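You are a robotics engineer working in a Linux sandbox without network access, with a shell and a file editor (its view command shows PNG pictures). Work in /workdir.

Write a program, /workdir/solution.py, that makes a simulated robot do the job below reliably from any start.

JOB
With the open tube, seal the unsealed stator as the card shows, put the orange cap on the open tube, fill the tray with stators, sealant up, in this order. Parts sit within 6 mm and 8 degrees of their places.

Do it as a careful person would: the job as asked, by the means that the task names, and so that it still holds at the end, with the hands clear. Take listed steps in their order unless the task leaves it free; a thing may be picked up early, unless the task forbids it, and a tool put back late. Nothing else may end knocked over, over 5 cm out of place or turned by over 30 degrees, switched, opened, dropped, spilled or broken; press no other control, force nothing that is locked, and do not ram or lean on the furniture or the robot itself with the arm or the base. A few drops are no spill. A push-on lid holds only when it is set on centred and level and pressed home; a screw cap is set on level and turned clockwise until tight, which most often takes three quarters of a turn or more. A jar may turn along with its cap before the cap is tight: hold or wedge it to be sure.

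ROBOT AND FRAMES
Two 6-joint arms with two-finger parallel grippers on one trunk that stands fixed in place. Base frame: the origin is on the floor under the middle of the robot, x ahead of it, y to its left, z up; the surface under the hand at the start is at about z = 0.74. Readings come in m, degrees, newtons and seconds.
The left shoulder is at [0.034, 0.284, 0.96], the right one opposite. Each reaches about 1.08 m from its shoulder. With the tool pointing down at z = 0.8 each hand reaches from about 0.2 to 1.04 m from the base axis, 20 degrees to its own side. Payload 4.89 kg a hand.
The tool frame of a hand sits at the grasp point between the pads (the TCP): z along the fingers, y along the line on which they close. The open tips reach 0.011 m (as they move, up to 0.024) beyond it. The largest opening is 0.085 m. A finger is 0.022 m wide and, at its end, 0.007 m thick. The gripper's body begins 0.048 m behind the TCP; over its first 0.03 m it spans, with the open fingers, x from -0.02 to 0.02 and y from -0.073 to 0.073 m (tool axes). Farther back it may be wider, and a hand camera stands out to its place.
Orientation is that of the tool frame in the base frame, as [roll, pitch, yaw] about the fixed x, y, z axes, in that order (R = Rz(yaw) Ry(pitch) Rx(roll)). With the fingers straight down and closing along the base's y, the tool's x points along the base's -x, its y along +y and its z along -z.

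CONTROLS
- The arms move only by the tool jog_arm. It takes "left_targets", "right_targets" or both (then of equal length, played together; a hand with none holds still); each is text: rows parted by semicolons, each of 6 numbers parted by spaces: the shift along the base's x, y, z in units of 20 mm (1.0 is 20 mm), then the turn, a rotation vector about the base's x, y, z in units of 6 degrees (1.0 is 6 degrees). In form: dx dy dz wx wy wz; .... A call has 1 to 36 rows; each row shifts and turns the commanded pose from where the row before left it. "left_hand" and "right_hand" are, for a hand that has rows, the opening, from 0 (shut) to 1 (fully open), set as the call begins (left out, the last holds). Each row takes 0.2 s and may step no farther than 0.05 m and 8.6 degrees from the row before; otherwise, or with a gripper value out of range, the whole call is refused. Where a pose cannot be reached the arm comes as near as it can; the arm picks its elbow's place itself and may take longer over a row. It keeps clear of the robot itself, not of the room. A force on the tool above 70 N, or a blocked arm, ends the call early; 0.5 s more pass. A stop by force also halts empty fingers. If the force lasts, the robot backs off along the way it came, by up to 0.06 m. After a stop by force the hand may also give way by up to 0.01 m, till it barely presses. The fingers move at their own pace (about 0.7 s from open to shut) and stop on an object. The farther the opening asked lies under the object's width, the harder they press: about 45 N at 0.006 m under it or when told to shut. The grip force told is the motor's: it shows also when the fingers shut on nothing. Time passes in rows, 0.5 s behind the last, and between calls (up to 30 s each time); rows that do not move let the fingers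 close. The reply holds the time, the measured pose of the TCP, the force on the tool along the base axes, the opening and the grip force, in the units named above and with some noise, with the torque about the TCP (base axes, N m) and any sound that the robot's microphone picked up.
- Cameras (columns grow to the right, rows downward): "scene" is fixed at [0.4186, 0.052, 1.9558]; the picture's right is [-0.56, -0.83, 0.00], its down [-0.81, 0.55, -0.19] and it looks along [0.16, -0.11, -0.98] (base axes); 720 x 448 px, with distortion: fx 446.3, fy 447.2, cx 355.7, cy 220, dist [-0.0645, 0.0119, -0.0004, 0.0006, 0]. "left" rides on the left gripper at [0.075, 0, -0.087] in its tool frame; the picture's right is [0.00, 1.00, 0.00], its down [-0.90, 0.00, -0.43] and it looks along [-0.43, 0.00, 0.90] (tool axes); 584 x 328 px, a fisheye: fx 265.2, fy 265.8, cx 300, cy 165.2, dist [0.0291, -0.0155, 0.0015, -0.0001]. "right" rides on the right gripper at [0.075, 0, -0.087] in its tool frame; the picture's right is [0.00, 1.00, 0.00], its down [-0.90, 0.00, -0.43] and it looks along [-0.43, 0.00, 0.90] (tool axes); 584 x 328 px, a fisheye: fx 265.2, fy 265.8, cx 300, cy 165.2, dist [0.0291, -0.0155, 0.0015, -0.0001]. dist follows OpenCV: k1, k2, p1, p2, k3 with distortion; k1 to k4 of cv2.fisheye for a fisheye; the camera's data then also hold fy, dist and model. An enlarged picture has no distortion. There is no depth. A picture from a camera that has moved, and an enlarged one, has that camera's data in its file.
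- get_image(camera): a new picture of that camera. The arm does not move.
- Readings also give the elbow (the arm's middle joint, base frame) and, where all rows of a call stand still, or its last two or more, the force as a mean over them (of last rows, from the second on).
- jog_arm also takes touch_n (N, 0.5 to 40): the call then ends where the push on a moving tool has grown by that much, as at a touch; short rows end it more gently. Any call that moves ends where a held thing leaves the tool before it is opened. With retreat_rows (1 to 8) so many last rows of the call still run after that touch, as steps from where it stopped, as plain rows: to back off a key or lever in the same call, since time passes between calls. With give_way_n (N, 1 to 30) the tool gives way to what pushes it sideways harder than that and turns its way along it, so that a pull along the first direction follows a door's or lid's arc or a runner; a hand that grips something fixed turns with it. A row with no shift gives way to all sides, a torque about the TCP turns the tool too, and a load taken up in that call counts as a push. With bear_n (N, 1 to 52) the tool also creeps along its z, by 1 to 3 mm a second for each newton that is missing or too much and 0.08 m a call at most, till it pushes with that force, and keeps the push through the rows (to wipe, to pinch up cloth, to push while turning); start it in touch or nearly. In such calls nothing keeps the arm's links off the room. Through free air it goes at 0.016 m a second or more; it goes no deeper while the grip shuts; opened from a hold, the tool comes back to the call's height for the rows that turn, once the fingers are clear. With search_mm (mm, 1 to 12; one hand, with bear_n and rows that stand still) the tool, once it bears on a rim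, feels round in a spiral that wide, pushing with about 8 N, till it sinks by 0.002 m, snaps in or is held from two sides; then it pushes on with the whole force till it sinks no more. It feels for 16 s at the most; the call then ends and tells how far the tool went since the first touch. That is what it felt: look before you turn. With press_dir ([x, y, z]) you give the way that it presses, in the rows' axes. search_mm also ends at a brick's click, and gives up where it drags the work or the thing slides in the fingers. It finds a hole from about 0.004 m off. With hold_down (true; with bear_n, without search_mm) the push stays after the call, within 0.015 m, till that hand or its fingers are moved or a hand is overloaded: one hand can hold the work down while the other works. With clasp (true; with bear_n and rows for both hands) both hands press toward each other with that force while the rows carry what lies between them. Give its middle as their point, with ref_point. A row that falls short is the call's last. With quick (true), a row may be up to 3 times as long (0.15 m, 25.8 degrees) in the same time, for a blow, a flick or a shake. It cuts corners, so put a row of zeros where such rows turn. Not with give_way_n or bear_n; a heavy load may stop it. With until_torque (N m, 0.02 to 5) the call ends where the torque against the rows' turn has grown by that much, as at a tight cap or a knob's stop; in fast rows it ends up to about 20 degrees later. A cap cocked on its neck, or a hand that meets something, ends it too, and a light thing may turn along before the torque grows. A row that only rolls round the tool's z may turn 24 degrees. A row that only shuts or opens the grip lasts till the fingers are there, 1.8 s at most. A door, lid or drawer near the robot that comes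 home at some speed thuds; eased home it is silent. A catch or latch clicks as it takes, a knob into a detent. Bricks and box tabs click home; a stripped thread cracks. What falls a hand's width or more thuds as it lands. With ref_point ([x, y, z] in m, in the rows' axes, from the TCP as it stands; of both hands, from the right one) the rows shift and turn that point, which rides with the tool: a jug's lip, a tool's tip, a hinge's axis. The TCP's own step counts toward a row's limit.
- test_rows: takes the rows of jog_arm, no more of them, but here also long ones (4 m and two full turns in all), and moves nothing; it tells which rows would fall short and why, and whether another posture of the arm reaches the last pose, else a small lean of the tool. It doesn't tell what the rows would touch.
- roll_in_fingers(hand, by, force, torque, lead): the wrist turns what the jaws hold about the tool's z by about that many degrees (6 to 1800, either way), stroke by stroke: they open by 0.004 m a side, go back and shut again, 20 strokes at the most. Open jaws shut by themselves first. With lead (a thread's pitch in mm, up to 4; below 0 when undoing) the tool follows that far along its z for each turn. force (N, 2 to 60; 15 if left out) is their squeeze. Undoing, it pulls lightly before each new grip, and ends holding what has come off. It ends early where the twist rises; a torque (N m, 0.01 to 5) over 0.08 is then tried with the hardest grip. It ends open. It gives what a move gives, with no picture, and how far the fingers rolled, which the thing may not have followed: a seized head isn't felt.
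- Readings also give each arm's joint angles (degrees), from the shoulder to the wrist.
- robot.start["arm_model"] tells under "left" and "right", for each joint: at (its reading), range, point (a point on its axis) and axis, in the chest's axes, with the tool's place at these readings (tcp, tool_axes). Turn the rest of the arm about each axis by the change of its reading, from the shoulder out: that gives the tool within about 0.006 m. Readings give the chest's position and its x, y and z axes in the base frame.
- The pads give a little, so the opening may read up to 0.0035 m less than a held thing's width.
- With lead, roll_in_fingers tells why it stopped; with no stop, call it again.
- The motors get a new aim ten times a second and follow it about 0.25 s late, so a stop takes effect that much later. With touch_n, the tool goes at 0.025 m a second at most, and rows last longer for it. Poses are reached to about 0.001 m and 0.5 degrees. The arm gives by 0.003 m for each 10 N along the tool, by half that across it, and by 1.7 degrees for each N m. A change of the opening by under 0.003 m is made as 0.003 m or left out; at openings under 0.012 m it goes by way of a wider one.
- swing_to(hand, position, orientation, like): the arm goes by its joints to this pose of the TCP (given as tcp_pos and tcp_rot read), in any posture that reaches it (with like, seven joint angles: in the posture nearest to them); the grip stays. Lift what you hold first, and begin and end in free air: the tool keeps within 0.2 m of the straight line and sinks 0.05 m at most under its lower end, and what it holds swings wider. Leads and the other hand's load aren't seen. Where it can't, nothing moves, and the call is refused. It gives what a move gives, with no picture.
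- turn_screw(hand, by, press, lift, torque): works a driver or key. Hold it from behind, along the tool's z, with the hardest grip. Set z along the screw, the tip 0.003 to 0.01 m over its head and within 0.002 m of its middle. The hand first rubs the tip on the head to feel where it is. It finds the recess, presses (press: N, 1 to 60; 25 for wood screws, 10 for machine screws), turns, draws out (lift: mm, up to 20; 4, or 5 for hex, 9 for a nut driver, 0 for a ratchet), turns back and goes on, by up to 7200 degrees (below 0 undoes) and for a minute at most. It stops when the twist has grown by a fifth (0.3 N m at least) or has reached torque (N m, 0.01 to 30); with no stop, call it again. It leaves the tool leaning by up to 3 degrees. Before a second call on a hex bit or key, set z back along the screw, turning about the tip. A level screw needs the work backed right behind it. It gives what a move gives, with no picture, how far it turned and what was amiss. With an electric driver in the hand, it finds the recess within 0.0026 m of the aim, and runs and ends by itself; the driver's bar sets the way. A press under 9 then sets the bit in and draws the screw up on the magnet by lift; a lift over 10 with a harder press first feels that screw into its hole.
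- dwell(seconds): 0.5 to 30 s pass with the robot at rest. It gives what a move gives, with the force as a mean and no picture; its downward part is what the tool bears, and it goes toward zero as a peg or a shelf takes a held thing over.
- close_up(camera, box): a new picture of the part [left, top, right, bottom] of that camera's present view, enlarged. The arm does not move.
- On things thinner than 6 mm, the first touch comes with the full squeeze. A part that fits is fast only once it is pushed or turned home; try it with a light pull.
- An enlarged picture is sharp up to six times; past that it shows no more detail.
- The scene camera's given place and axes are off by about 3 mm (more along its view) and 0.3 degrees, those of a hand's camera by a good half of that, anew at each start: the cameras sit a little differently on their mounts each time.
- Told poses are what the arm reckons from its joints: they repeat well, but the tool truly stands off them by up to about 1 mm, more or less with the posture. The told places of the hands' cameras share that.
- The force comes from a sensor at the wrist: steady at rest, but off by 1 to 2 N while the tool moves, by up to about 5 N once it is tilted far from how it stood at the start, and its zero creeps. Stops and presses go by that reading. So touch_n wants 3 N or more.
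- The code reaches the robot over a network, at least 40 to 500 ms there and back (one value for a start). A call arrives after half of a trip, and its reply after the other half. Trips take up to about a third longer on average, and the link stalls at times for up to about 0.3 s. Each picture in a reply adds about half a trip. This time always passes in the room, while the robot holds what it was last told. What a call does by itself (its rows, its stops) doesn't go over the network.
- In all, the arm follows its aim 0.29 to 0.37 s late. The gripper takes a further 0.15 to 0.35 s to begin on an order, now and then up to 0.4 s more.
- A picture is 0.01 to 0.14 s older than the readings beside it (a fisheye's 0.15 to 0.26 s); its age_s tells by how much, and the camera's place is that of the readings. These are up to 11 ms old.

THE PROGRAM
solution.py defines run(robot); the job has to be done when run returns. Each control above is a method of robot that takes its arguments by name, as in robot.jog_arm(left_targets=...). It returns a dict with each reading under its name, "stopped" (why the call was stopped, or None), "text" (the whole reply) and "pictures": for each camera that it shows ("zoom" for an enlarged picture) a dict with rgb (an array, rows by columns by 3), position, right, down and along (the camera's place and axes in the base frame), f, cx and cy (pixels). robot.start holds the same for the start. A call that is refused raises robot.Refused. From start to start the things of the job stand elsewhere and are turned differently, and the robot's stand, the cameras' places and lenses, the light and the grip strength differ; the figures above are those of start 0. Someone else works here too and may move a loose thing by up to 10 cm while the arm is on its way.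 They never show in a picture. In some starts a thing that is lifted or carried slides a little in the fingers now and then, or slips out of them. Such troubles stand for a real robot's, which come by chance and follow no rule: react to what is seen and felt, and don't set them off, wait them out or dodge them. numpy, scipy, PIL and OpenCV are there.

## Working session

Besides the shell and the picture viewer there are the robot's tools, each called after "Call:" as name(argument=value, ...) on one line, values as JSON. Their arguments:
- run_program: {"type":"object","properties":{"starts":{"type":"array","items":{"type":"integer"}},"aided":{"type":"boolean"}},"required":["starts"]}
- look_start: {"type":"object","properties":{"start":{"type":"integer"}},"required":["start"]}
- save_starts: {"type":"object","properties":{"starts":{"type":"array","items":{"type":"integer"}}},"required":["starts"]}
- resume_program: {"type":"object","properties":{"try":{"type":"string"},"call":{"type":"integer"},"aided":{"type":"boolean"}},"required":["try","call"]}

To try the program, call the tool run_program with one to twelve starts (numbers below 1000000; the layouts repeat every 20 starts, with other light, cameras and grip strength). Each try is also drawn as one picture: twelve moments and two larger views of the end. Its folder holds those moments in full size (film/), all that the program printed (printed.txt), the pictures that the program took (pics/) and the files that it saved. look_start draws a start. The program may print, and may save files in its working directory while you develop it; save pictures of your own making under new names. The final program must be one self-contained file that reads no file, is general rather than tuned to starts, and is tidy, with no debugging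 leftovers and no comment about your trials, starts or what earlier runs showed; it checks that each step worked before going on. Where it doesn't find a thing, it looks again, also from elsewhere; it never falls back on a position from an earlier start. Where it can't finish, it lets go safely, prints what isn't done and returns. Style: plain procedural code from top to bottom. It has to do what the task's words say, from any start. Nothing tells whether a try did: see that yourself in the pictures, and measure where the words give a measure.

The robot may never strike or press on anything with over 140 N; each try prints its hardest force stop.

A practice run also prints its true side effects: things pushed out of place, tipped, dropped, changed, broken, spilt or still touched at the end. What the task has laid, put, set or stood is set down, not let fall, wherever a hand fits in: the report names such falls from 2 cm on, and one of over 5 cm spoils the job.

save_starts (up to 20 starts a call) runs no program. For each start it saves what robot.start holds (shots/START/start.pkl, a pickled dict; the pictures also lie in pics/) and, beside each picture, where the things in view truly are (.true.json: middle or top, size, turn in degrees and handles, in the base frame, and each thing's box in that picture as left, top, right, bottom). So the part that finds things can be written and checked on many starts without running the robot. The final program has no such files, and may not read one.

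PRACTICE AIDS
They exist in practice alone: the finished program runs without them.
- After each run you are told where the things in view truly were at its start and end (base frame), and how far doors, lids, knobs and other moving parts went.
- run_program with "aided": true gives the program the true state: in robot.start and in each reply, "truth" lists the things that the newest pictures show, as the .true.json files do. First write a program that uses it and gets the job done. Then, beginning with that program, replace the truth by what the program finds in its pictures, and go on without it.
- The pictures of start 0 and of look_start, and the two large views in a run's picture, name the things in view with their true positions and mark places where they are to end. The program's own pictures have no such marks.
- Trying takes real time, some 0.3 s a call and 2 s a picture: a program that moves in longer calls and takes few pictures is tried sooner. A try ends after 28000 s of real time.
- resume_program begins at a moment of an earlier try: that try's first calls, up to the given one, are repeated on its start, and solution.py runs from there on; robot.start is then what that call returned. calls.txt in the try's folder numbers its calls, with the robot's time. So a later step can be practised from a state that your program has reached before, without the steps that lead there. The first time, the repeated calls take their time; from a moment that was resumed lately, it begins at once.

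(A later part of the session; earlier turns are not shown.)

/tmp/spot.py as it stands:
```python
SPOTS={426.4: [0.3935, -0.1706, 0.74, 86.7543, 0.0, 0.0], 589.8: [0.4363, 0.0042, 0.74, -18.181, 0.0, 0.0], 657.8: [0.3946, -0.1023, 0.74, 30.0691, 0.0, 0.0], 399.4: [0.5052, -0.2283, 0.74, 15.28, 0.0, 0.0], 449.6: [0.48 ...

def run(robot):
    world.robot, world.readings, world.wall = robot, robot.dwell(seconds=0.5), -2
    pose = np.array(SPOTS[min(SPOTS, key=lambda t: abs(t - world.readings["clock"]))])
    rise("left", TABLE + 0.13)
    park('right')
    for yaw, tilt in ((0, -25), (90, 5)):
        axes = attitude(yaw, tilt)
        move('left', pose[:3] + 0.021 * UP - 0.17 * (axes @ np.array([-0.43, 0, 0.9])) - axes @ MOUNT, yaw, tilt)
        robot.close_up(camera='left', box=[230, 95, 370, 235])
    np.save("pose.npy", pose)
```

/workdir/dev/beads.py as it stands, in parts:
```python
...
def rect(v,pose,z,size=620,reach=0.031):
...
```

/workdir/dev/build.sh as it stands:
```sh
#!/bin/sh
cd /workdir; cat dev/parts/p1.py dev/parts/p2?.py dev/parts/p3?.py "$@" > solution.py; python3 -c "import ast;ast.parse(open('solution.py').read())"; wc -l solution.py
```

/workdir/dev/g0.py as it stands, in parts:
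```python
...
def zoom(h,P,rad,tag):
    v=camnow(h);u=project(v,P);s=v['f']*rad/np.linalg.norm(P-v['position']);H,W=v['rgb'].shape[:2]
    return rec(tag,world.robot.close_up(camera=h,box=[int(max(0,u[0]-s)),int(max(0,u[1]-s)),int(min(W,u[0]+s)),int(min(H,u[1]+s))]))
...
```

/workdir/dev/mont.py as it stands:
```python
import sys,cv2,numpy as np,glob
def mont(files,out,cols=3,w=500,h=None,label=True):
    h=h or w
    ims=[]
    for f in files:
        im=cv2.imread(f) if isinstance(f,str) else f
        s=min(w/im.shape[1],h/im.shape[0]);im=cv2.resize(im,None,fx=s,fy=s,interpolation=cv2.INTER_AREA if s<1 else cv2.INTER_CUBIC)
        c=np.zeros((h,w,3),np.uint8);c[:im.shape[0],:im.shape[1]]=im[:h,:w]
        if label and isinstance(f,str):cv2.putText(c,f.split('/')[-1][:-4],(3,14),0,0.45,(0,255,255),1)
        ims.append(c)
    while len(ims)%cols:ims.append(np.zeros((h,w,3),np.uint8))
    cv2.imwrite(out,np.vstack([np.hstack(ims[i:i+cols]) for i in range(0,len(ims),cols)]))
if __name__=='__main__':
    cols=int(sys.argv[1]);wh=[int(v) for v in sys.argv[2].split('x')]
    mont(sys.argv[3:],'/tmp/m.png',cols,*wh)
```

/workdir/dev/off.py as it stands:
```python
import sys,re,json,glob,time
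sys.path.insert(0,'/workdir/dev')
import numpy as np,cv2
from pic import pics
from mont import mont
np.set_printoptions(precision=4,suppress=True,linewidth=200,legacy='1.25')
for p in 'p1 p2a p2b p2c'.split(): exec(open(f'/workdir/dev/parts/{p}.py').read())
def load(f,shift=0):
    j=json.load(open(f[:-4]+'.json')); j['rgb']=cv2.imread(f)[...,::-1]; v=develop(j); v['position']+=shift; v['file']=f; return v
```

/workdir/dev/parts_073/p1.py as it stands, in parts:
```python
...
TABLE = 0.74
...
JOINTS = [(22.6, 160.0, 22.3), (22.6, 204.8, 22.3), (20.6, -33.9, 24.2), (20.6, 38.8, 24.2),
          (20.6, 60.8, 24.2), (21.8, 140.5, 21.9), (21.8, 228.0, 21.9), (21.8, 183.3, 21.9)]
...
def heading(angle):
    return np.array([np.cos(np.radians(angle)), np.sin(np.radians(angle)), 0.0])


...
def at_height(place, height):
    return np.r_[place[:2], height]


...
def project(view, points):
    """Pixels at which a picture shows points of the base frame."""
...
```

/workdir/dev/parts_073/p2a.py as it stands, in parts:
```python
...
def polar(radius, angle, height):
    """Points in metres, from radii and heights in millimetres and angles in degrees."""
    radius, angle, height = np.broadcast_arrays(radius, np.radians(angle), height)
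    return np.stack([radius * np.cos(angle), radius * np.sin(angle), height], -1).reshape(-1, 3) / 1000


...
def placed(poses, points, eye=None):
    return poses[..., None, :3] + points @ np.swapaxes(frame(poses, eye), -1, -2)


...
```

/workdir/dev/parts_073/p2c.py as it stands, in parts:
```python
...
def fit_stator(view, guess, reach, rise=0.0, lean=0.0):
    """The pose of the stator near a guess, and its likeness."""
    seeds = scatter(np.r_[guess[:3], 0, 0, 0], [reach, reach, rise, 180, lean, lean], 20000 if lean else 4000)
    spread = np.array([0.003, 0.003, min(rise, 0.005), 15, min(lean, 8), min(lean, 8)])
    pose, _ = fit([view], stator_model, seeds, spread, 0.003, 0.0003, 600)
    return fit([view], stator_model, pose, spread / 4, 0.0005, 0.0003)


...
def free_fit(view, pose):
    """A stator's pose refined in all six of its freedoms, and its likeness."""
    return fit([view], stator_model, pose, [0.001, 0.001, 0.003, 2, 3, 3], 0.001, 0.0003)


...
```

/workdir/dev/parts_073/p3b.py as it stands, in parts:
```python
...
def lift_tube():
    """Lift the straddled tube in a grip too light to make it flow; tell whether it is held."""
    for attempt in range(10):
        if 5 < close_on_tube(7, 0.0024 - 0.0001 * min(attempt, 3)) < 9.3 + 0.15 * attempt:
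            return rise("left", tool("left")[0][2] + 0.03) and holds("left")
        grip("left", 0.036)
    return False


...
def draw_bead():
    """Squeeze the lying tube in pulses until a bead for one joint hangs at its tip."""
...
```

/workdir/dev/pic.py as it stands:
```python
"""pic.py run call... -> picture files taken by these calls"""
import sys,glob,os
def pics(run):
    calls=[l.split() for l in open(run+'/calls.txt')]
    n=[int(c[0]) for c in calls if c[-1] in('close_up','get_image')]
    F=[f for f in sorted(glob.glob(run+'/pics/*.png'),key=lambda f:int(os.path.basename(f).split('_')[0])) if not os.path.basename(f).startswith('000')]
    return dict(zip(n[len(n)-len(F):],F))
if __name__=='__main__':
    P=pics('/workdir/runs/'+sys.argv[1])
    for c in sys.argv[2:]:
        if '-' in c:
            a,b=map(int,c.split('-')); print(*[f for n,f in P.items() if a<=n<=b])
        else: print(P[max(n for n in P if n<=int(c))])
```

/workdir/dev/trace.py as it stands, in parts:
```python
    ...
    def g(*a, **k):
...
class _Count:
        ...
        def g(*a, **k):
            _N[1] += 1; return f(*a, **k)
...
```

```bash
cd /workdir; cat dev/dabl.py; cat dev/mklook.py; cat dev/beads.py
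```

```text
"""dabl.py run... -> one line per dab"""
import re,sys,numpy as np
h=lambda a:np.array([np.cos(np.radians(a)),np.sin(np.radians(a)),0]); M=np.array([h(70),h(160),[0,0,1]])
vec=lambda s:np.array(s.split(),float)
for r in sys.argv[1:]:
    L=open(f'/workdir/runs/{r}/log.txt').read(); print(r)
    for b in re.findall(r'> dab .*?< dab \S+',L,re.S):
        aim=vec(re.findall(r'\[(.*?)\]',b)[2]); t=re.search(r'TIP \[(.*?)\]',b)
        vol=re.findall(r'< sight_bead \(.*\],(.*?)\)',b); neck=re.findall(r'< neck_run (.*)',b); ch=re.findall(r'< change (.*)',b)
        print('  ',' '.join('%4.1f'%x for x in M@(vec(t[1])-aim)*1000) if t else '-','vol',*['%.0f'%float(v) for v in vol],'neck',*neck,'ch',*[c[:4] for c in ch],'s',*[s[:4] for s in re.findall(r'fit nozzle_model .*,(.*)\)',b)],b.split()[-1])
"""mklook.py run... -> solution.py that photographs the sealed stator; prints the calls to resume at"""
import sys,re,os
spots={}
for r in sys.argv[1:]:
    L=open(f'/workdir/runs/{r}/log.txt').read()
    t,n=re.findall(r'([\d.]+) #(\d+) +< seal_joints',L)[-1]
    spots[float(t)]=[float(x) for x in re.findall(r'> dab \(\[(.*?)\]',L)[-1].split()]
    print(r,n)
open('/tmp/spot.py','w').write('SPOTS=%r\n'%spots+'''
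def run(robot):
    world.robot, world.readings, world.wall = robot, robot.dwell(seconds=0.5), -2
    pose = np.array(SPOTS[min(SPOTS, key=lambda t: abs(t - world.readings["clock"]))])
    rise("left", TABLE + 0.13)
    move('right', tool('right')[0] + [0, -0.05, 0.1])
    for yaw, tilt in ((0, -25), (90, 5)):
        axes = attitude(yaw, tilt)
        move('left', pose[:3] + 0.021 * UP - 0.17 * (axes @ np.array([-0.43, 0, 0.9])) - axes @ MOUNT, yaw, tilt)
        robot.close_up(camera='left', box=[230, 95, 370, 235])
    np.save("pose.npy", pose)
''')
os.system('/workdir/dev/build.sh /tmp/spot.py')
"""beads.py run... -> top views of the true-size beads, tail of the tube pointing up, 2.5 mm circles on the joints"""
exec(open('/workdir/dev/off.py').read())
import os
def rect(v,pose,z,size=620,reach=0.031):
    s=np.linspace(reach,-reach,size); a,b=np.meshgrid(s,s,indexing='ij')
    f,l=heading(DABBING[0]),heading(DABBING[0]+90)
    px=project(v,pose[:3]+z*UP+a[...,None]*f+b[...,None]*l).astype(np.float32)
    im=cv2.remap(np.ascontiguousarray(v['rgb'][...,::-1]),px,None,cv2.INTER_CUBIC); im=(255*(im/255)**0.55).astype(np.uint8)
    for j in placed(pose,polar(*np.transpose(JOINTS)))-pose[:3]:
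        c=np.array([reach-j@l,reach-j@f])/(2*reach)*(size-1)
        cv2.circle(im,tuple((c*16).astype(int)),int(16*0.0025/(2*reach)*size),(0,255,0),1,cv2.LINE_AA,4); cv2.circle(im,tuple(c.round().astype(int)),1,(0,0,255),-1)
    return im
if __name__=='__main__':
    ims=[]
    for r in sys.argv[1:]:
        F=sorted(glob.glob(f'/workdir/runs/{r}/pics/*zoom.png')); v=load(F[0])
        guess=v['position']+v['axes'][:,2]*(v['position'][2]-0.761)/-v['axes'][2,2]
        pose,sc=fit_stator(v,at_height(guess,TABLE),0.015); pose,sc=free_fit(v,pose)
        im=rect(v,pose,0.0225); cv2.putText(im,'%s %.2f'%(r,sc),(3,14),0,0.5,(0,255,255),1); ims.append(im)
    mont(ims,'/tmp/m.png',min(len(ims),int(os.environ.get('C',2))),int(os.environ.get('S',620)))
```

```bash
cd /workdir; cat > dev/summ.py <<'EOF'
import sys,re,glob
for d in sorted(sum((glob.glob('/workdir/runs/'+a+'*') for a in sys.argv[1:]),[])):
    try: L=open(d+'/log.txt').read().split('\n')
    except Exception: print(d,'nolog'); continue
    T='\n'.join(L); c=lambda s:T.count(s)
    ph='seal'; sl={'seal':0,'cap':0,'fill':0}
    for l in L:
        if '> cap_tube' in l: ph='cap'
        if '> fill_tray' in l: ph='fill'
        if 'held thing left' in l: sl[ph]+=1
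    ch=[float(x) for x in re.findall(r'< change ([\d.]+)',T)]
    print(d.split('/')[-1],'touch',c('> touch_joint'),'dabT',c('< dab True'),'F',c('< dab False'),'N',c('< dab None'),'minch %.2f'%min(ch or [0]),'fetch',c('> fetch_tube'),'stand',c('> stand_tube'),'slipcap',c('> slip_cap_on'),'press',c('< press_cap True'),c('< press_cap False'),'seat',c('> seat_stator'),'slips',sl['seal'],sl['cap'],sl['fill'],'|',open(d+'/printed.txt').read().strip()[:100])
EOF
python3 dev/summ.py 073
```

```text
073_start132 touch 8 dabT 8 F 0 N 1 minch 0.77 fetch 0 stand 1 slipcap 1 press 1 0 seat 12 slips 0 0 0 | 
073_start133 touch 8 dabT 8 F 0 N 0 minch 0.68 fetch 0 stand 1 slipcap 1 press 1 0 seat 13 slips 0 0 3 | 
073_start134 touch 8 dabT 8 F 0 N 0 minch 0.61 fetch 0 stand 1 slipcap 1 press 1 0 seat 12 slips 0 0 0 | 
073_start135 touch 8 dabT 8 F 0 N 0 minch 0.63 fetch 0 stand 1 slipcap 1 press 1 0 seat 12 slips 0 0 0 | 
073_start136 touch 8 dabT 8 F 2 N 1 minch 0.58 fetch 3 stand 1 slipcap 1 press 1 0 seat 12 slips 5 0 0 | 
073_start137 touch 8 dabT 8 F 0 N 0 minch 0.63 fetch 0 stand 1 slipcap 1 press 1 0 seat 13 slips 1 0 1 | 
073_start138 touch 8 dabT 8 F 0 N 0 minch 0.60 fetch 0 stand 1 slipcap 1 press 1 0 seat 12 slips 0 0 0 | 
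073_start139 touch 8 dabT 8 F 1 N 0 minch 0.65 fetch 0 stand 1 slipcap 1 press 1 0 seat 12 slips 2 0 0 | 
073_start140 touch 9 dabT 8 F 1 N 0 minch 0.45 fetch 0 stand 2 slipcap 1 press 1 0 seat 13 slips 0 1 1 | 
073_start141 touch 8 dabT 8 F 0 N 1 minch 0.45 fetch 0 stand 1 slipcap 1 press 1 0 seat 13 slips 1 0 1 | 
073_start142 touch 8 dabT 8 F 0 N 0 minch 0.67 fetch 0 stand 1 slipcap 1 press 1 0 seat 12 slips 3 0 1 | 
073_start143 touch 8 dabT 8 F 0 N 0 minch 0.61 fetch 0 stand 1 slipcap 1 press 1 0 seat 12 slips 0 0 0 | 
```

```bash
cd /workdir; python3 dev/dabl.py 073_start140 073_start141 073_start136 073_start139; grep -n "held thing left\|> fetch_tube\|< dab" runs/073_start136/log.txt | cut -c1-170; python3 dev/mklook.py 073_start140 073_start141 073_start136 073_start142
```

```text
073_start140
   - vol 31 29 16 neck 38.8 38.8 38.8 ch 0.78 s 0.66 0.68 False
   - vol 32 29 5 neck 38.6 38 38 ch 0.45 s 0.67 0.68 True
   - vol 32 31 9 neck 38.5 38.8 38.5 ch 0.69 s 0.67 0.68 True
   - vol 52 47 4 neck 38.9 38.7 38.9 ch 0.92 s 0.67 0.68 True
   - vol 34 30 3 neck 38.5 38.8 38.5 ch 0.92 s 0.67 0.68 True
   - vol 32 29 4 neck 38.7 38.6 38.4 ch 0.77 s 0.67 0.68 True
   - vol 34 33 4 neck 38.6 38.7 38.6 ch 0.5 s 0.67 0.68 True
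   - vol 30 29 4 neck 38.4 38.2 38.3 ch 0.70 s 0.67 0.68 True
   - vol 34 34 3 neck 38.7 38.7 38.4 ch 0.88 s 0.64 0.68 True
073_start141
   - vol 37 35 4 neck 38.8 38.7 38.9 ch 0.91 s 0.67 0.68 True
   - vol 31 33 8 neck 38.6 38.8 38.3 ch 0.87 s 0.67 0.67 True
   - vol 32 30 3 neck 38.6 38.8 38.3 ch 0.92 s 0.67 0.67 True
   - vol 34 32 3 neck 38.6 38.6 38.5 ch 0.94 s 0.66 0.67 True
   - vol 26 27 4 neck 38.3 37.7 37.6 ch 0.82 s 0.67 0.68 True
   - vol 35 33 neck 38.6 ch s 0.67 None
   - vol 33 30 3 neck 38.2 38.1 37.8 ch 0.45 s 0.60 0.68 True
   - vol 34 33 4 neck 38.1 37.6 37.5 ch 0.90 s 0.60 0.68 True
   - vol 28 29 3 neck 38.1 37.9 37.7 ch 0.75 s 0.58 0.67 True
073_start136
   - vol neck ch s False
   - vol 26 25 neck 38.7 39 ch 0.57 s 0.65 True
   - vol 29 33 4 neck 38.7 39.1 38.8 ch 0.65 s 0.65 0.68 True
   - vol 42 43 4 neck 38.5 38.8 38.6 ch 0.94 s 0.67 0.68 True
   - vol neck ch s False
   - vol 27 30 3 neck 38.5 38.3 38.1 ch 0.95 s 0.68 0.68 True
   - vol 28 32 4 neck 38.3 38.4 38 ch 0.86 s 0.67 0.68 True
   - vol 40 43 neck 38.6 ch s 0.67 None
   - vol 39 41 3 neck 39.3 39.6 39.3 ch 0.80 s 0.57 0.68 True
   - vol 35 33 4 neck 39.1 39.1 38.5 ch 0.76 s 0.64 0.68 True
   - vol 29 32 4 neck 39.3 39.1 39.4 ch 0.79 s 0.56 0.68 True
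073_start139
   - vol 35 37 3 neck 38.1 38.4 38.1 ch 0.79 s 0.67 0.68 True
   - vol 28 28 4 neck 38.1 37.8 37.4 ch 0.71 s 0.67 0.68 True
   - vol 28 31 4 neck 38.3 38.7 38.4 ch 0.85 s 0.67 0.68 True
   - vol 37 40 neck 38.3 37.3 ch s 0.67 False
   - vol 39 41 4 neck 38.1 38.1 37.9 ch 0.91 s 0.66 0.68 True
   - vol 31 33 3 neck 38.1 37.8 37.7 ch 0.81 s 0.66 0.69 True
   - vol 36 40 4 neck 38.3 39 38.9 ch 0.65 s 0.66 0.68 True
   - vol 27 28 4 neck 38.1 38.4 37.9 ch 0.72 s 0.67 0.68 True
   - vol 37 40 4 neck 38.4 38.3 37.9 ch 0.82 s 0.67 0.69 True
111: 112.6 #49    NOTE ['stopped in row 7 (left hand): the held thing left the tool; the commanded pose is now the measured one']
113: 112.6 #49   < dab False
154: 147.8 #59     > fetch_tube ([ 0.435  -0.1047  0.7559  0.0916  0.9952 -0.0332])
223: 221.9 #94     NOTE ['stopped in row 3 (left hand): the held thing left the tool; the commanded pose is now the measured one']
228: 223.7 #96   < dab True
269: 258.1 #106     > fetch_tube ([ 0.47   -0.1997  0.7623 -0.4025  0.9084 -0.1133])
353: 340.0 #150   < dab True
401: 376.7 #182   < dab True
424: 393.5 #193    NOTE ['stopped in row 7 (left hand): the held thing left the tool; the commanded pose is now the measured one']
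426: 393.5 #193   < dab False
467: 427.5 #203     > fetch_tube ([ 0.4457 -0.0903  0.7606  0.0544  0.9922 -0.1117])
545: 506.0 #244   < dab True
597: 542.1 #276   < dab True
637: 566.3 #296   < dab None
639: 569.5 #297    NOTE ['stopped in row 12 (left hand): the held thing left the tool; the commanded pose is now the measured one']
730: 663.4 #342   < dab True
758: 682.0 #357    NOTE ['stopped in row 3 (left hand): the held thing left the tool; the commanded pose is now the measured one']
834: 746.5 #388   < dab True
877: 780.5 #417   < dab True
1219 solution.py
073_start140 322
073_start141 331
073_start136 420
073_start142 302
```

```bash
cd /workdir; awk '/> draw_bead/{s=1} /< draw_bead/{s=0; print "--"} s' runs/070_start125/log.txt | grep "grip l\|sight_bead\|close_on\|--" | cut -c1-90 | sed 's/(\[.*\],/(/' | awk '{$1="";$2="";print}' | paste -sd' ' | sed 's/  */ /g; s/< sight_bead (/v/g; s/< close_on_tube/F/g; s/grip l//g' | fold -w 220
```

```text
  0.0420 w0.0424 g0.1 v4.384)  0.0259 w0.0292 g9.4 F 9.4  0.0360 w0.0364 g0.1 v4.401)  0.0250 w0.0292 g13.4 F 13.4  0.0360 w0.0360 g0.0 v16.09)  0.0250 w0.0292 g13.4 F 13.4  0.0360 w0.0360 g0.0 v25.99)  0.0251 w0.0292 g1
3.0 F 13.0  0.0360 w0.0360 g0.0 v38.92) v3.751) v3.474)  0.0248 w0.0292 g13.7 F 13.7  0.0360 w0.0360 g0.0 v22.54)  0.0250 w0.0292 g13.2 F 13.2  0.0360 w0.0360 g0.1 v36.42) v4.461)  0.0236 w0.0288 g20.4 F 20.4  0.0360 w0.
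0364 g0.0 v61.08) v3.355) v3.7)  0.0229 w0.0288 g19.1 F 19.1  0.0360 w0.0356 g0.0 v83.69) v3.319)  0.0243 w0.0288 g16.3 F 16.3  0.0360 w0.0356 g0.1 v32.34) v3.536) v3.766)  0.0243 w0.0292 g16.3 F 16.3  0.0360 w0.0360 g0.
3 v34.27) v4.388)  0.0234 w0.0292 g19.9 F 19.9  0.0360 w0.0356 g0.1 v71.84) v10.64) v10.93)  0.0240 w0.0292 g16.5 F 16.5  0.0360 w0.0356 g0.0 v38.25) 
```

Call:
resume_program(try="073_start140", call=322)

```text
start 140: the program ran to its end; ended at 449 s after 7 calls; force stops 0; side effects: none; picture: runs/074_start140/film.png
truly, at the start (base frame, m): open tube middle [0.429, -0.012, 0.75], turned -92.0 degrees; unsealed stator middle [0.441, -0.189, 0.753], turned -22.0 degrees; taped stator middle [0.517, 0.164, 0.753], turned 3.0 degrees; taped stator middle [0.658, 0.178, 0.753], turned -105.0 degrees; taped stator middle [0.843, 0.174, 0.753], turned 89.0 degrees; taped stator middle [0.452, 0.286, 0.753], turned -117.0 degrees; taped stator middle [0.585, 0.366, 0.753], turned -1.0 degrees; taped stator middle [0.854, 0.331, 0.753], turned 65.0 degrees; taped stator middle [0.455, -0.439, 0.753], turned -119.0 degrees; taped stator middle [0.648, -0.455, 0.753], turned 0.0 degrees; taped stator middle [0.778, -0.485, 0.753], turned -63.0 degrees; taped stator middle [0.442, -0.596, 0.753], turned -85.0 degrees; taped stator middle [0.601, -0.616, 0.753], turned 15.0 degrees; orange cap middle [0.396, -0.318, 0.76], turned -96.0 degrees; batch stator tray middle [0.71, -0.13, 0.758], turned 0.0 degrees
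truly, at the end (base frame, m): open tube middle [0.429, -0.012, 0.75], turned -92.0 degrees; unsealed stator middle [0.441, -0.189, 0.753], turned -22.0 degrees; taped stator middle [0.517, 0.164, 0.753], turned 3.0 degrees; taped stator middle [0.658, 0.178, 0.753], turned -105.0 degrees; taped stator middle [0.843, 0.174, 0.753], turned 89.0 degrees; taped stator middle [0.452, 0.286, 0.753], turned -117.0 degrees; taped stator middle [0.585, 0.366, 0.753], turned -1.0 degrees; taped stator middle [0.854, 0.331, 0.753], turned 65.0 degrees; taped stator middle [0.455, -0.439, 0.753], turned -119.0 degrees; taped stator middle [0.648, -0.455, 0.753], turned 0.0 degrees; taped stator middle [0.778, -0.485, 0.753], turned -63.0 degrees; taped stator middle [0.442, -0.596, 0.753], turned -85.0 degrees; taped stator middle [0.601, -0.616, 0.753], turned 15.0 degrees; orange cap middle [0.396, -0.318, 0.76], turned -96.0 degrees; batch stator tray middle [0.71, -0.13, 0.758], turned 0.0 degrees
```

```bash
cd /workdir; cat > /tmp/g.py <<'EOF'
import re,glob,numpy as np
allv=[]
for d in sorted(glob.glob('runs/07[03]_start*')):
    T=open(d+'/log.txt').read()
    m=np.array(re.findall(r'grip l (\S+) w(\S+) g(\S+)\n[^\n]*< close_on_tube',T),float); m=m[(m[:,2]>2.5)&(m[:,2]<25)]
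    p=np.polyfit(m[:,0]*1000,m[:,2],1); r=m[:,2]-np.polyval(p,m[:,0]*1000)
    # flow
    P=[]
    for b in re.findall(r'> draw_bead.*?< draw_bead',T,re.S):
        ev=re.findall(r'< sight_bead \(.*\],(.*?)\)|< close_on_tube (.*)',b); v=None;F=None
        for a,f in ev:
            if f: F=float(f); v0=v
            else:
                v=float(a)
                if F is not None and v0 is not None: P.append((F,v-v0)); F=None
        allv.append(v)
    P=np.array(P); q=P[P[:,1]>4]; pp=np.polyfit(q[:,0],q[:,1],1)
    print(d[-3:],'n',len(m),'k %.2f zero %.2f res %.2f max %.1f'%(-p[0],-p[1]/p[0],r.std(),abs(r).max()),'w %.2f sd %.2f'%(m[:,1].mean()*1000,m[:,1].std()*1000),'pulses',len(P),'flow %.1f thr %.1f sd %.1f'%(pp[0],-pp[1]/pp[0],(q[:,1]-np.polyval(pp,q[:,0])).std()),'Fmax',P[:,0].max())
print(np.percentile(allv,[0,10,50,75,90,95,100]))
EOF
python3 /tmp/g.py
```

```text
124 n 29 k 1.63 zero 30.03 res 0.80 max 1.9 w 29.35 sd 0.09 pulses 16 flow 6.9 thr 10.4 sd 4.9 Fmax 13.2
125 n 22 k 3.82 zero 28.41 res 1.56 max 3.5 w 29.20 sd 0.21 pulses 12 flow 8.0 thr 11.8 sd 8.8 Fmax 20.4
126 n 25 k 3.58 zero 29.32 res 2.34 max 5.2 w 29.21 sd 0.29 pulses 10 flow 7.0 thr 11.6 sd 9.3 Fmax 17.8
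127 n 37 k 3.69 zero 29.47 res 1.13 max 3.0 w 29.34 sd 0.12 pulses 19 flow 6.0 thr 10.1 sd 8.0 Fmax 16.1
128 n 19 k 4.57 zero 28.18 res 2.26 max 6.1 w 28.79 sd 0.22 pulses 8 flow 12.5 thr 13.8 sd 8.5 Fmax 18.8
129 n 23 k 2.44 zero 28.93 res 0.76 max 1.9 w 29.36 sd 0.19 pulses 13 flow 5.7 thr 10.5 sd 5.7 Fmax 17.0
130 n 25 k 1.99 zero 29.04 res 0.63 max 1.4 w 29.25 sd 0.24 pulses 15 flow 7.9 thr 10.4 sd 7.9 Fmax 13.3
131 n 24 k 2.13 zero 28.72 res 0.75 max 1.7 w 29.31 sd 0.04 pulses 14 flow 7.7 thr 10.8 sd 4.6 Fmax 17.2
132 n 28 k 5.70 zero 28.55 res 2.35 max 5.6 w 29.26 sd 0.20 pulses 8 flow 5.7 thr 10.9 sd 2.8 Fmax 22.6
133 n 23 k 3.31 zero 29.05 res 0.74 max 1.5 w 29.14 sd 0.14 pulses 13 flow 5.0 thr 9.3 sd 4.8 Fmax 14.6
134 n 30 k 3.12 zero 29.44 res 0.95 max 1.8 w 29.30 sd 0.20 pulses 16 flow 6.9 thr 10.6 sd 3.8 Fmax 16.5
135 n 23 k 4.17 zero 28.65 res 1.29 max 3.5 w 29.19 sd 0.06 pulses 13 flow 4.7 thr 9.5 sd 3.4 Fmax 16.7
136 n 28 k 2.59 zero 28.69 res 0.72 max 1.4 w 29.21 sd 0.23 pulses 15 flow 4.4 thr 9.6 sd 5.1 Fmax 16.1
137 n 71 k 2.92 zero 30.44 res 1.34 max 4.0 w 28.95 sd 0.23 pulses 17 flow 5.5 thr 10.0 sd 7.8 Fmax 15.3
138 n 25 k 2.99 zero 28.99 res 0.78 max 1.6 w 29.16 sd 0.15 pulses 16 flow 4.5 thr 9.4 sd 3.9 Fmax 14.4
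139 n 26 k 2.88 zero 28.86 res 0.63 max 1.5 w 29.16 sd 0.16 pulses 15 flow 5.0 thr 9.6 sd 3.9 Fmax 15.8
140 n 34 k 2.59 zero 29.89 res 0.97 max 2.3 w 29.28 sd 0.23 pulses 21 flow 5.7 thr 10.1 sd 4.7 Fmax 16.3
141 n 32 k 3.91 zero 28.92 res 1.28 max 3.7 w 29.04 sd 0.17 pulses 17 flow 3.7 thr 9.0 sd 5.0 Fmax 15.0
142 n 27 k 4.27 zero 28.18 res 2.20 max 4.7 w 28.63 sd 0.33 pulses 11 flow 5.6 thr 10.0 sd 8.8 Fmax 17.9
143 n 33 k 3.35 zero 29.90 res 2.04 max 5.7 w 29.16 sd 0.16 pulses 13 flow 3.5 thr 7.6 sd 5.8 Fmax 16.2
[27.08  28.807 36.41  40.95  53.053 59.499 83.69 ]
```

Call:
resume_program(try="073_start140", call=322)

```text
start 140: the program ran to its end; ended at 449 s after 7 calls; force stops 0; side effects: none; picture: runs/075_start140/film.png
truly, at the start (base frame, m): open tube middle [0.429, -0.012, 0.75], turned -92.0 degrees; unsealed stator middle [0.441, -0.189, 0.753], turned -22.0 degrees; taped stator middle [0.517, 0.164, 0.753], turned 3.0 degrees; taped stator middle [0.658, 0.178, 0.753], turned -105.0 degrees; taped stator middle [0.843, 0.174, 0.753], turned 89.0 degrees; taped stator middle [0.452, 0.286, 0.753], turned -117.0 degrees; taped stator middle [0.585, 0.366, 0.753], turned -1.0 degrees; taped stator middle [0.854, 0.331, 0.753], turned 65.0 degrees; taped stator middle [0.455, -0.439, 0.753], turned -119.0 degrees; taped stator middle [0.648, -0.455, 0.753], turned 0.0 degrees; taped stator middle [0.778, -0.485, 0.753], turned -63.0 degrees; taped stator middle [0.442, -0.596, 0.753], turned -85.0 degrees; taped stator middle [0.601, -0.616, 0.753], turned 15.0 degrees; orange cap middle [0.396, -0.318, 0.76], turned -96.0 degrees; batch stator tray middle [0.71, -0.13, 0.758], turned 0.0 degrees
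truly, at the end (base frame, m): open tube middle [0.429, -0.012, 0.75], turned -92.0 degrees; unsealed stator middle [0.441, -0.189, 0.753], turned -22.0 degrees; taped stator middle [0.517, 0.164, 0.753], turned 3.0 degrees; taped stator middle [0.658, 0.178, 0.753], turned -105.0 degrees; taped stator middle [0.843, 0.174, 0.753], turned 89.0 degrees; taped stator middle [0.452, 0.286, 0.753], turned -117.0 degrees; taped stator middle [0.585, 0.366, 0.753], turned -1.0 degrees; taped stator middle [0.854, 0.331, 0.753], turned 65.0 degrees; taped stator middle [0.455, -0.439, 0.753], turned -119.0 degrees; taped stator middle [0.648, -0.455, 0.753], turned 0.0 degrees; taped stator middle [0.778, -0.485, 0.753], turned -63.0 degrees; taped stator middle [0.442, -0.596, 0.753], turned -85.0 degrees; taped stator middle [0.601, -0.616, 0.753], turned 15.0 degrees; orange cap middle [0.396, -0.318, 0.76], turned -96.0 degrees; batch stator tray middle [0.71, -0.13, 0.758], turned 0.0 degrees
```

```bash
cd /workdir; C=1 S=700 python3 dev/beads.py 075_start140
```

```text
(no output)
```

View /tmp/m.png

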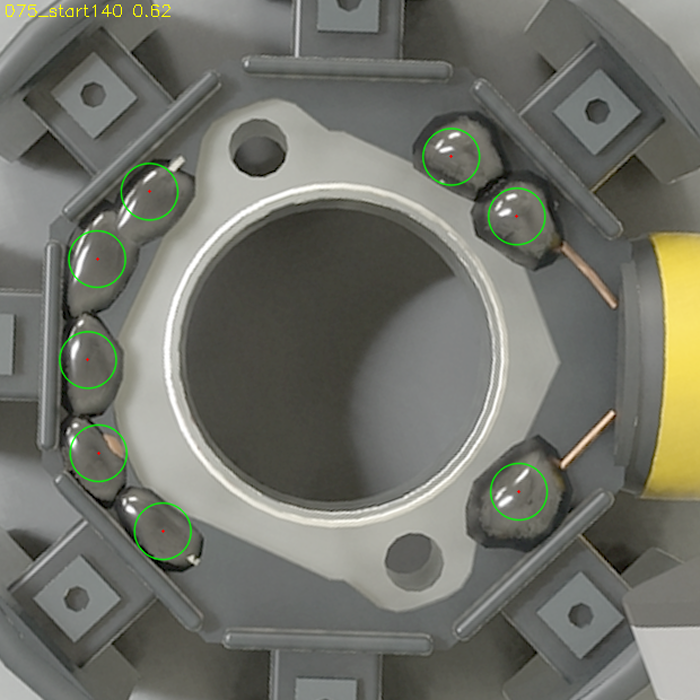

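```bash
cd /workdir; ls runs/073_start140/pics | tail -5; ls runs/073_start140/pics | wc -l; grep -n "> inspect (left" runs/073_start140/log.txt | head -3 | cut -c1-100; cat dev/off.py; ls dev; ls *.png 2>/dev/null
```

```text
680_zoom.png
681_zoom.json
681_zoom.png
682_zoom.json
682_zoom.png
390
699: 609.5 #400   > inspect (left,[0.656  0.1766 0.74  ],([ 0.4607 -0.4384  0.74  ],[0.4753 0.2671 0
730: 635.2 #415   > inspect (left,[0.5186 0.1647 0.74  ],([ 0.459  -0.4384  0.74  ],[ 0.4591 -0.4386
761: 663.0 #430   > inspect (left,[0.8506 0.3277 0.74  ],([ 0.453  -0.4445  0.74  ],[0.4495 0.2887 0
import sys,re,json,glob,time
sys.path.insert(0,'/workdir/dev')
import numpy as np,cv2
from pic import pics
from mont import mont
np.set_printoptions(precision=4,suppress=True,linewidth=200,legacy='1.25')
for p in 'p1 p2a p2b p2c'.split(): exec(open(f'/workdir/dev/parts/{p}.py').read())
def load(f,shift=0):
    j=json.load(open(f[:-4]+'.json')); j['rgb']=cv2.imread(f)[...,::-1]; v=develop(j); v['position']+=shift; v['file']=f; return v
aim.py
an.py
beads.py
build.sh
crop.py
dabl.py
dabs.py
depth.py
desc.py
ds.py
e1.py
e10.py
e11.py
e12.py
e2.py
e3.py
e4.py
e5.py
e6.py
e7.py
e7h.py
e8.py
e9.py
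g0.py
g1.py
g2.py
grips.py
hover.py
kin.py
lib0.py
lifts.py
mklook.py
mont.py
off.py
parts
parts_030
parts_041
parts_046
parts_050
parts_070
parts_073
pic.py
rect.py
resume.py
sm.py
summ.py
trace.py
tri.py
tri2.py
vt.py
x_124.py
x_descend.py
x_look.py
x_neck.py
x_noise.py
x_seal.py
x_tubedrop.py
```

```bash
cd /workdir; cat > /tmp/cmp.py <<'EOF'
exec(open('/workdir/dev/beads.py').read().split("if __name__")[0])
F=sorted(glob.glob('/workdir/runs/073_start140/pics/*zoom.png'))[-12:]
ims=[]
for f in F[-2:]:
    v=load(f); guess=v['position']+v['axes'][:,2]*(v['position'][2]-0.761)/-v['axes'][2,2]
    pose,sc=fit_stator(v,at_height(guess,TABLE),0.015); pose,sc=free_fit(v,pose); print(f,pose,sc,v['position'])
    ims.append(rect(v,pose,0.0225))
mont(ims,'/tmp/m.png',2,620)
EOF
python3 /tmp/cmp.py; ls runs | head -20
```

```text
/workdir/runs/073_start140/pics/681_zoom.png [  0.7326  -0.2462   0.7401 119.7714   0.3259   0.3015] 0.0026571103 [ 0.6302 -0.2324  1.1707]
/workdir/runs/073_start140/pics/682_zoom.png [  0.729   -0.2183   0.7406 108.8127  -1.4608  -0.1751] 0.003974089 [ 0.6302 -0.2324  1.1707]
002_start0
003_start0
004_start0
005_start0
006_start1
007_start1
008_start1
009_start1
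010_start1
011_start1
012_start1
013_start1
014_start1
015_start1
016_start1
017_start1
018_start1
019_start1
020_start1
021_start1
```

View /tmp/m.png

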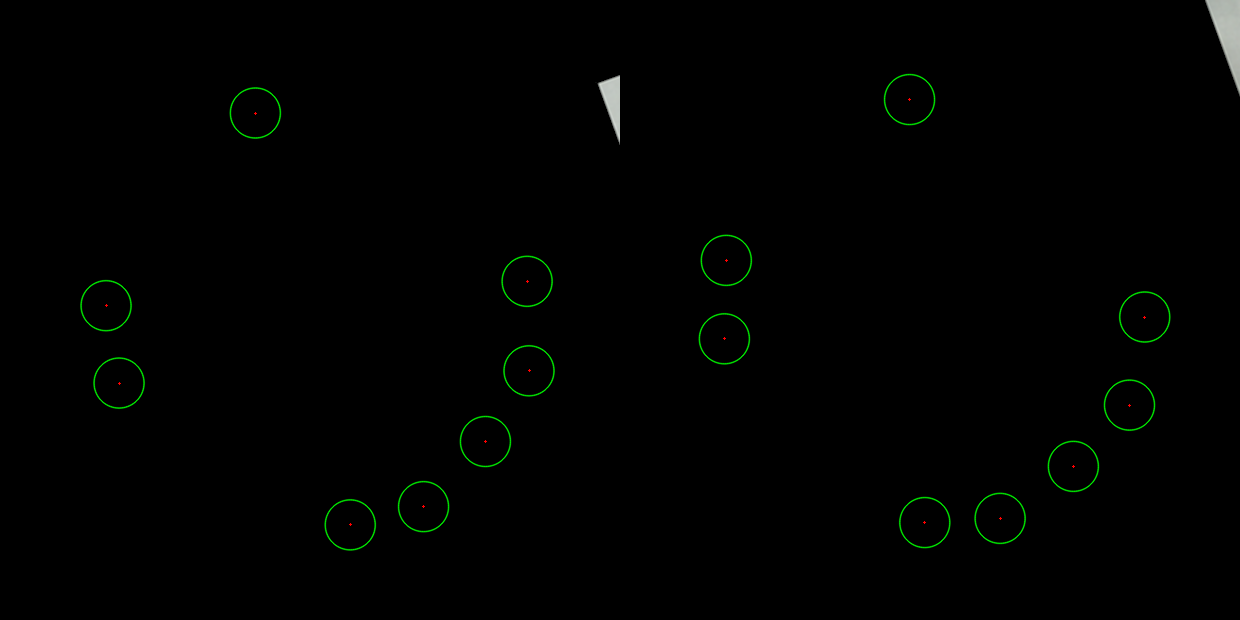

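```bash
cd /workdir; cat > /tmp/cmp.py <<'EOF'
exec(open('/workdir/dev/beads.py').read().split("if __name__")[0])
F=sorted(glob.glob('/workdir/runs/073_start140/pics/*zoom.png'))[-50:]
ims=[]
for f in F:
    v=load(f)
    if v['position'][2]>0.95: continue
    h,w=v['light'].shape; d=v['axes']@np.array([(w/2-v['cx'])/v['f'],(h/2-v['cy'])/v['f'],1])
    guess=v['position']+d*(v['position'][2]-0.761)/-d[2]
    pose,sc=fit_stator(v,at_height(guess,TABLE),0.015); pose,sc=free_fit(v,pose); print(f,pose,sc,v['position'])
    if sc>0.5: ims.append(rect(v,pose,0.0225))
    if len(ims)==2: break
mont(ims,'/tmp/m.png',2,620)
EOF
python3 /tmp/cmp.py
```

```text
/workdir/runs/073_start140/pics/452_zoom.png [  0.8523   0.0153   0.7399 -86.0886   0.1139  -0.1662] 0.28231964 [0.7548 0.0341 0.9049]
/workdir/runs/073_start140/pics/468_zoom.png [   0.6983    0.0167    0.7394 -113.2765    0.2039   -0.6661] 0.20870604 [0.7089 0.1093 0.9046]
/workdir/runs/073_start140/pics/484_zoom.png [  0.6123   0.0479   0.7395 -83.0413  -0.22     1.2109] 0.18299642 [0.5165 0.0346 0.9056]
/workdir/runs/073_start140/pics/513_zoom.png [  0.6042  -0.0871   0.737  -22.1572   0.3131  -0.3529] 0.21023427 [ 0.5154 -0.0754  0.9048]
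/workdir/runs/073_start140/pics/531_zoom.png [  0.7335  -0.0944   0.74   -88.7269  -0.4952  -0.4831] 0.27089256 [ 0.6364 -0.0758  0.905 ]
/workdir/runs/073_start140/pics/550_zoom.png [  0.611   -0.1751   0.7407 100.9073   0.2975   0.2173] 0.23215614 [ 0.515  -0.1845  0.9052]
/workdir/runs/073_start140/pics/575_zoom.png [  0.8485  -0.3071   0.7395 -55.8197   0.2002   1.5573] 0.17634518 [ 0.7553 -0.2956  0.9048]
/workdir/runs/073_start140/pics/591_zoom.png [ 0.7271 -0.2697  0.7394 26.8593  3.5475 -0.2591] 0.23761682 [ 0.7084 -0.3708  0.9059]
/workdir/runs/073_start140/pics/607_zoom.png [ 0.8417 -0.1766  0.741   6.7202  1.6678  0.8257] 0.18933153 [ 0.7488 -0.1856  0.9002]
/workdir/runs/073_start140/pics/622_zoom.png [  0.6098  -0.3085   0.7383 -95.6704  -1.5534   0.9652] 0.24317405 [ 0.5133 -0.2943  0.9041]
/workdir/runs/073_start140/pics/640_zoom.png [  0.7321  -0.1727   0.7412 -99.0809  -0.6174  -2.2315] 0.18286772 [ 0.6354 -0.1847  0.9042]
/workdir/runs/073_start140/pics/657_zoom.png [   0.8468   -0.0863    0.7388 -107.1157   -0.2435   -0.4376] 0.23503938 [ 0.7539 -0.0754  0.9049]Traceback (most recent call last):
  File "/tmp/cmp.py", line 12, in <module>
    mont(ims,'/tmp/m.png',2,620)
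    ~~~~^^^^^^^^^^^^^^^^^^^^^^^^
  File "/workdir/dev/mont.py", line 12, in mont
    cv2.imwrite(out,np.vstack([np.hstack(ims[i:i+cols]) for i in range(0,len(ims),cols)]))
                    ~~~~~~~~~^^^^^^^^^^^^^^^^^^^^^^^^^^^^^^^^^^^^^^^^^^^^^^^^^^^^^^^^^^^^
    return _nx.concatenate(arrs, 0, dtype=dtype, casting=casting)
           ~~~~~~~~~~~~~~~^^^^^^^^^^^^^^^^^^^^^^^^^^^^^^^^^^^^^^^
ValueError: need at least one array to concatenate
```

View /tmp/m.png

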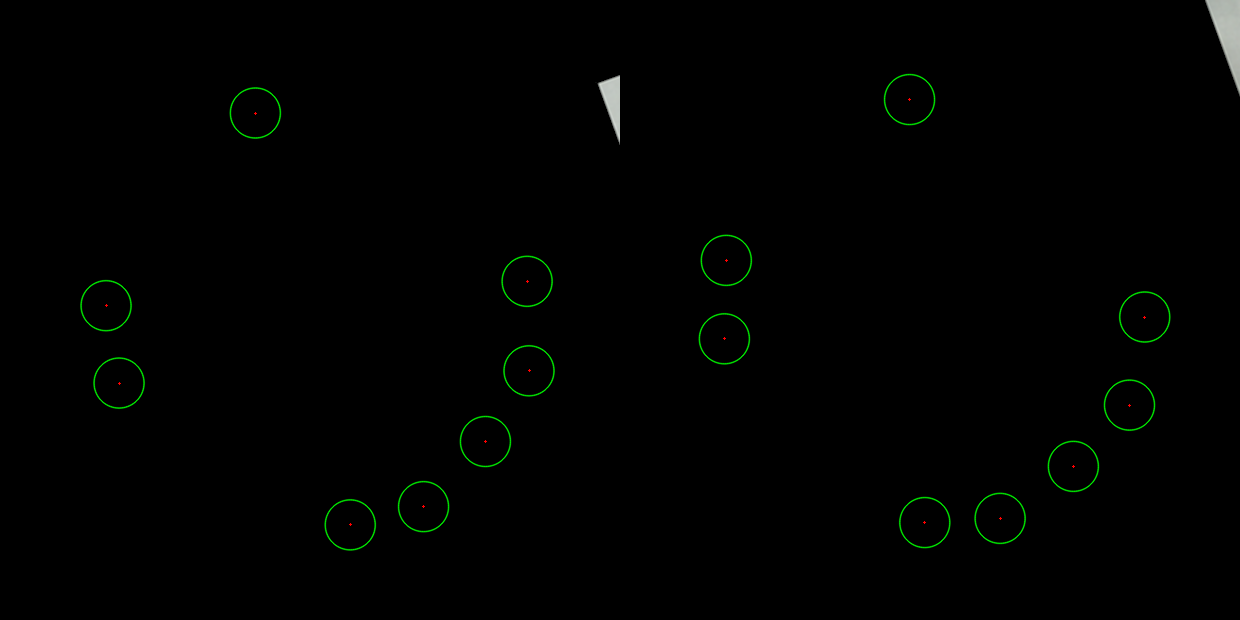

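```bash
cd /workdir; cat > /tmp/cmp.py <<'EOF'
exec(open('/workdir/dev/beads.py').read().split("if __name__")[0])
ims=[]
for n in (452,484):
    v=load(f'/workdir/runs/073_start140/pics/{n}_zoom.png')
    h,w=v['light'].shape; d=v['axes']@np.array([(w/2-v['cx'])/v['f'],(h/2-v['cy'])/v['f'],1])
    guess=v['position']+d*(v['position'][2]-0.808)/-d[2]
    pose,sc=fit_stator(v,at_height(guess,0.787),0.015); pose,sc=free_fit(v,pose); print(pose,sc)
    ims.append(rect(v,pose,0.0225))
mont(ims,'/tmp/m.png',2,620)
EOF
python3 /tmp/cmp.py
```

```text
[   0.8299    0.0336    0.7884 -104.1273    1.4475   -0.9724] 0.6072355
[ 0.5917  0.0338  0.7886 65.9424  0.4122  0.3115] 0.5653077
```

View /tmp/m.png

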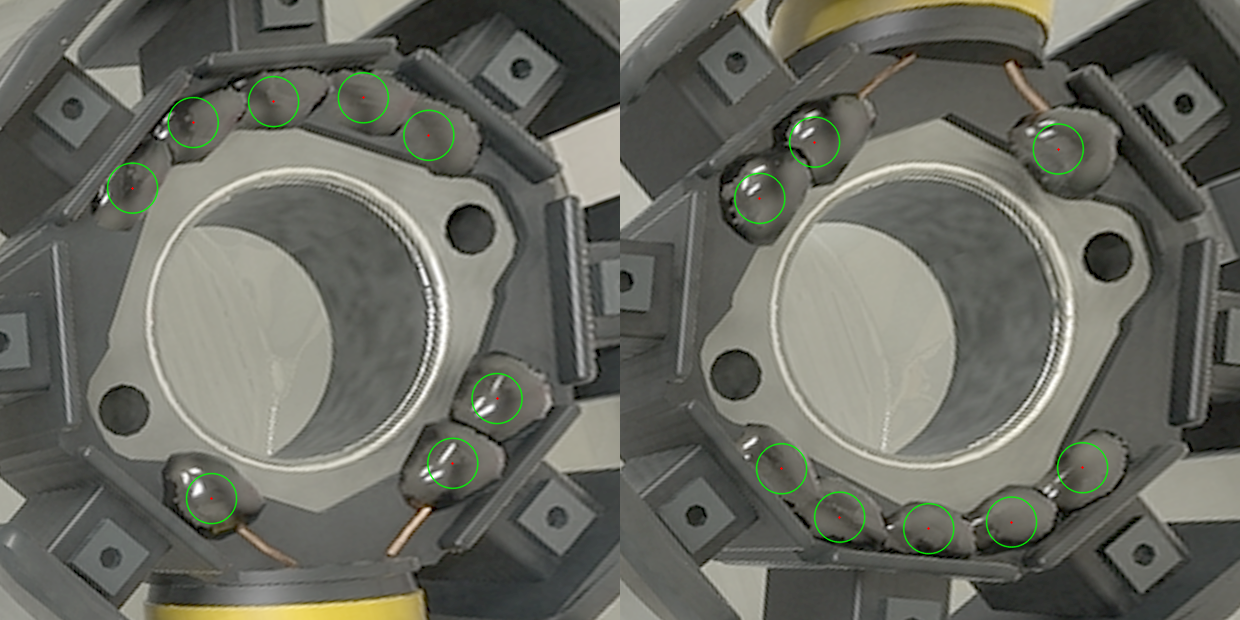

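```bash
cd /workdir; cat > /tmp/cmp.py <<'EOF'
exec(open('/workdir/dev/off.py').read())
def crop(v,pose,label):
    out=[]
    s=np.linspace(0.008,-0.008,200); a,b=np.meshgrid(s,s,indexing='ij')
    for k in (2,3,4,5,7):
        j=polar(JOINTS[k][0],JOINTS[k][1],22.0)[0]; f,l=heading(JOINTS[k][1]),heading(JOINTS[k][1]+90)
        P=placed(pose,(j+a[...,None]*f+b[...,None]*l).reshape(-1,3)).reshape(200,200,3)
        im=cv2.remap(np.ascontiguousarray(v['rgb'][...,::-1]),project(v,P).astype(np.float32),None,cv2.INTER_CUBIC); im=(255*(im/255)**0.55).astype(np.uint8)
        for r in (4,5): cv2.ellipse(im,(100,100),(int(r*12.5),)*2,0,0,360,(0,200,0),1)
        out.append(im)
    im=np.hstack(out); cv2.putText(im,label,(3,14),0,0.5,(0,255,255),1); return im
rows=[]
v=load(sorted(glob.glob('/workdir/runs/075_start140/pics/*zoom.png'))[0])
guess=v['position']+v['axes'][:,2]*(v['position'][2]-0.761)/-v['axes'][2,2]
pose,sc=fit_stator(v,at_height(guess,TABLE),0.015); pose,sc=free_fit(v,pose); rows.append(crop(v,pose,'mine 50 32 30 33 34'))
for n in (452,484,513,550):
    v=load(f'/workdir/runs/073_start140/pics/{n}_zoom.png')
    h,w=v['light'].shape; d=v['axes']@np.array([(w/2-v['cx'])/v['f'],(h/2-v['cy'])/v['f'],1])
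    guess=v['position']+d*(v['position'][2]-0.808)/-d[2]
    pose,sc=fit_stator(v,at_height(guess,0.787),0.015); pose,sc=free_fit(v,pose); rows.append(crop(v,pose,'ready'))
cv2.imwrite('/tmp/m.png',np.vstack(rows))
EOF
python3 /tmp/cmp.py
```

```text
(no output)
```

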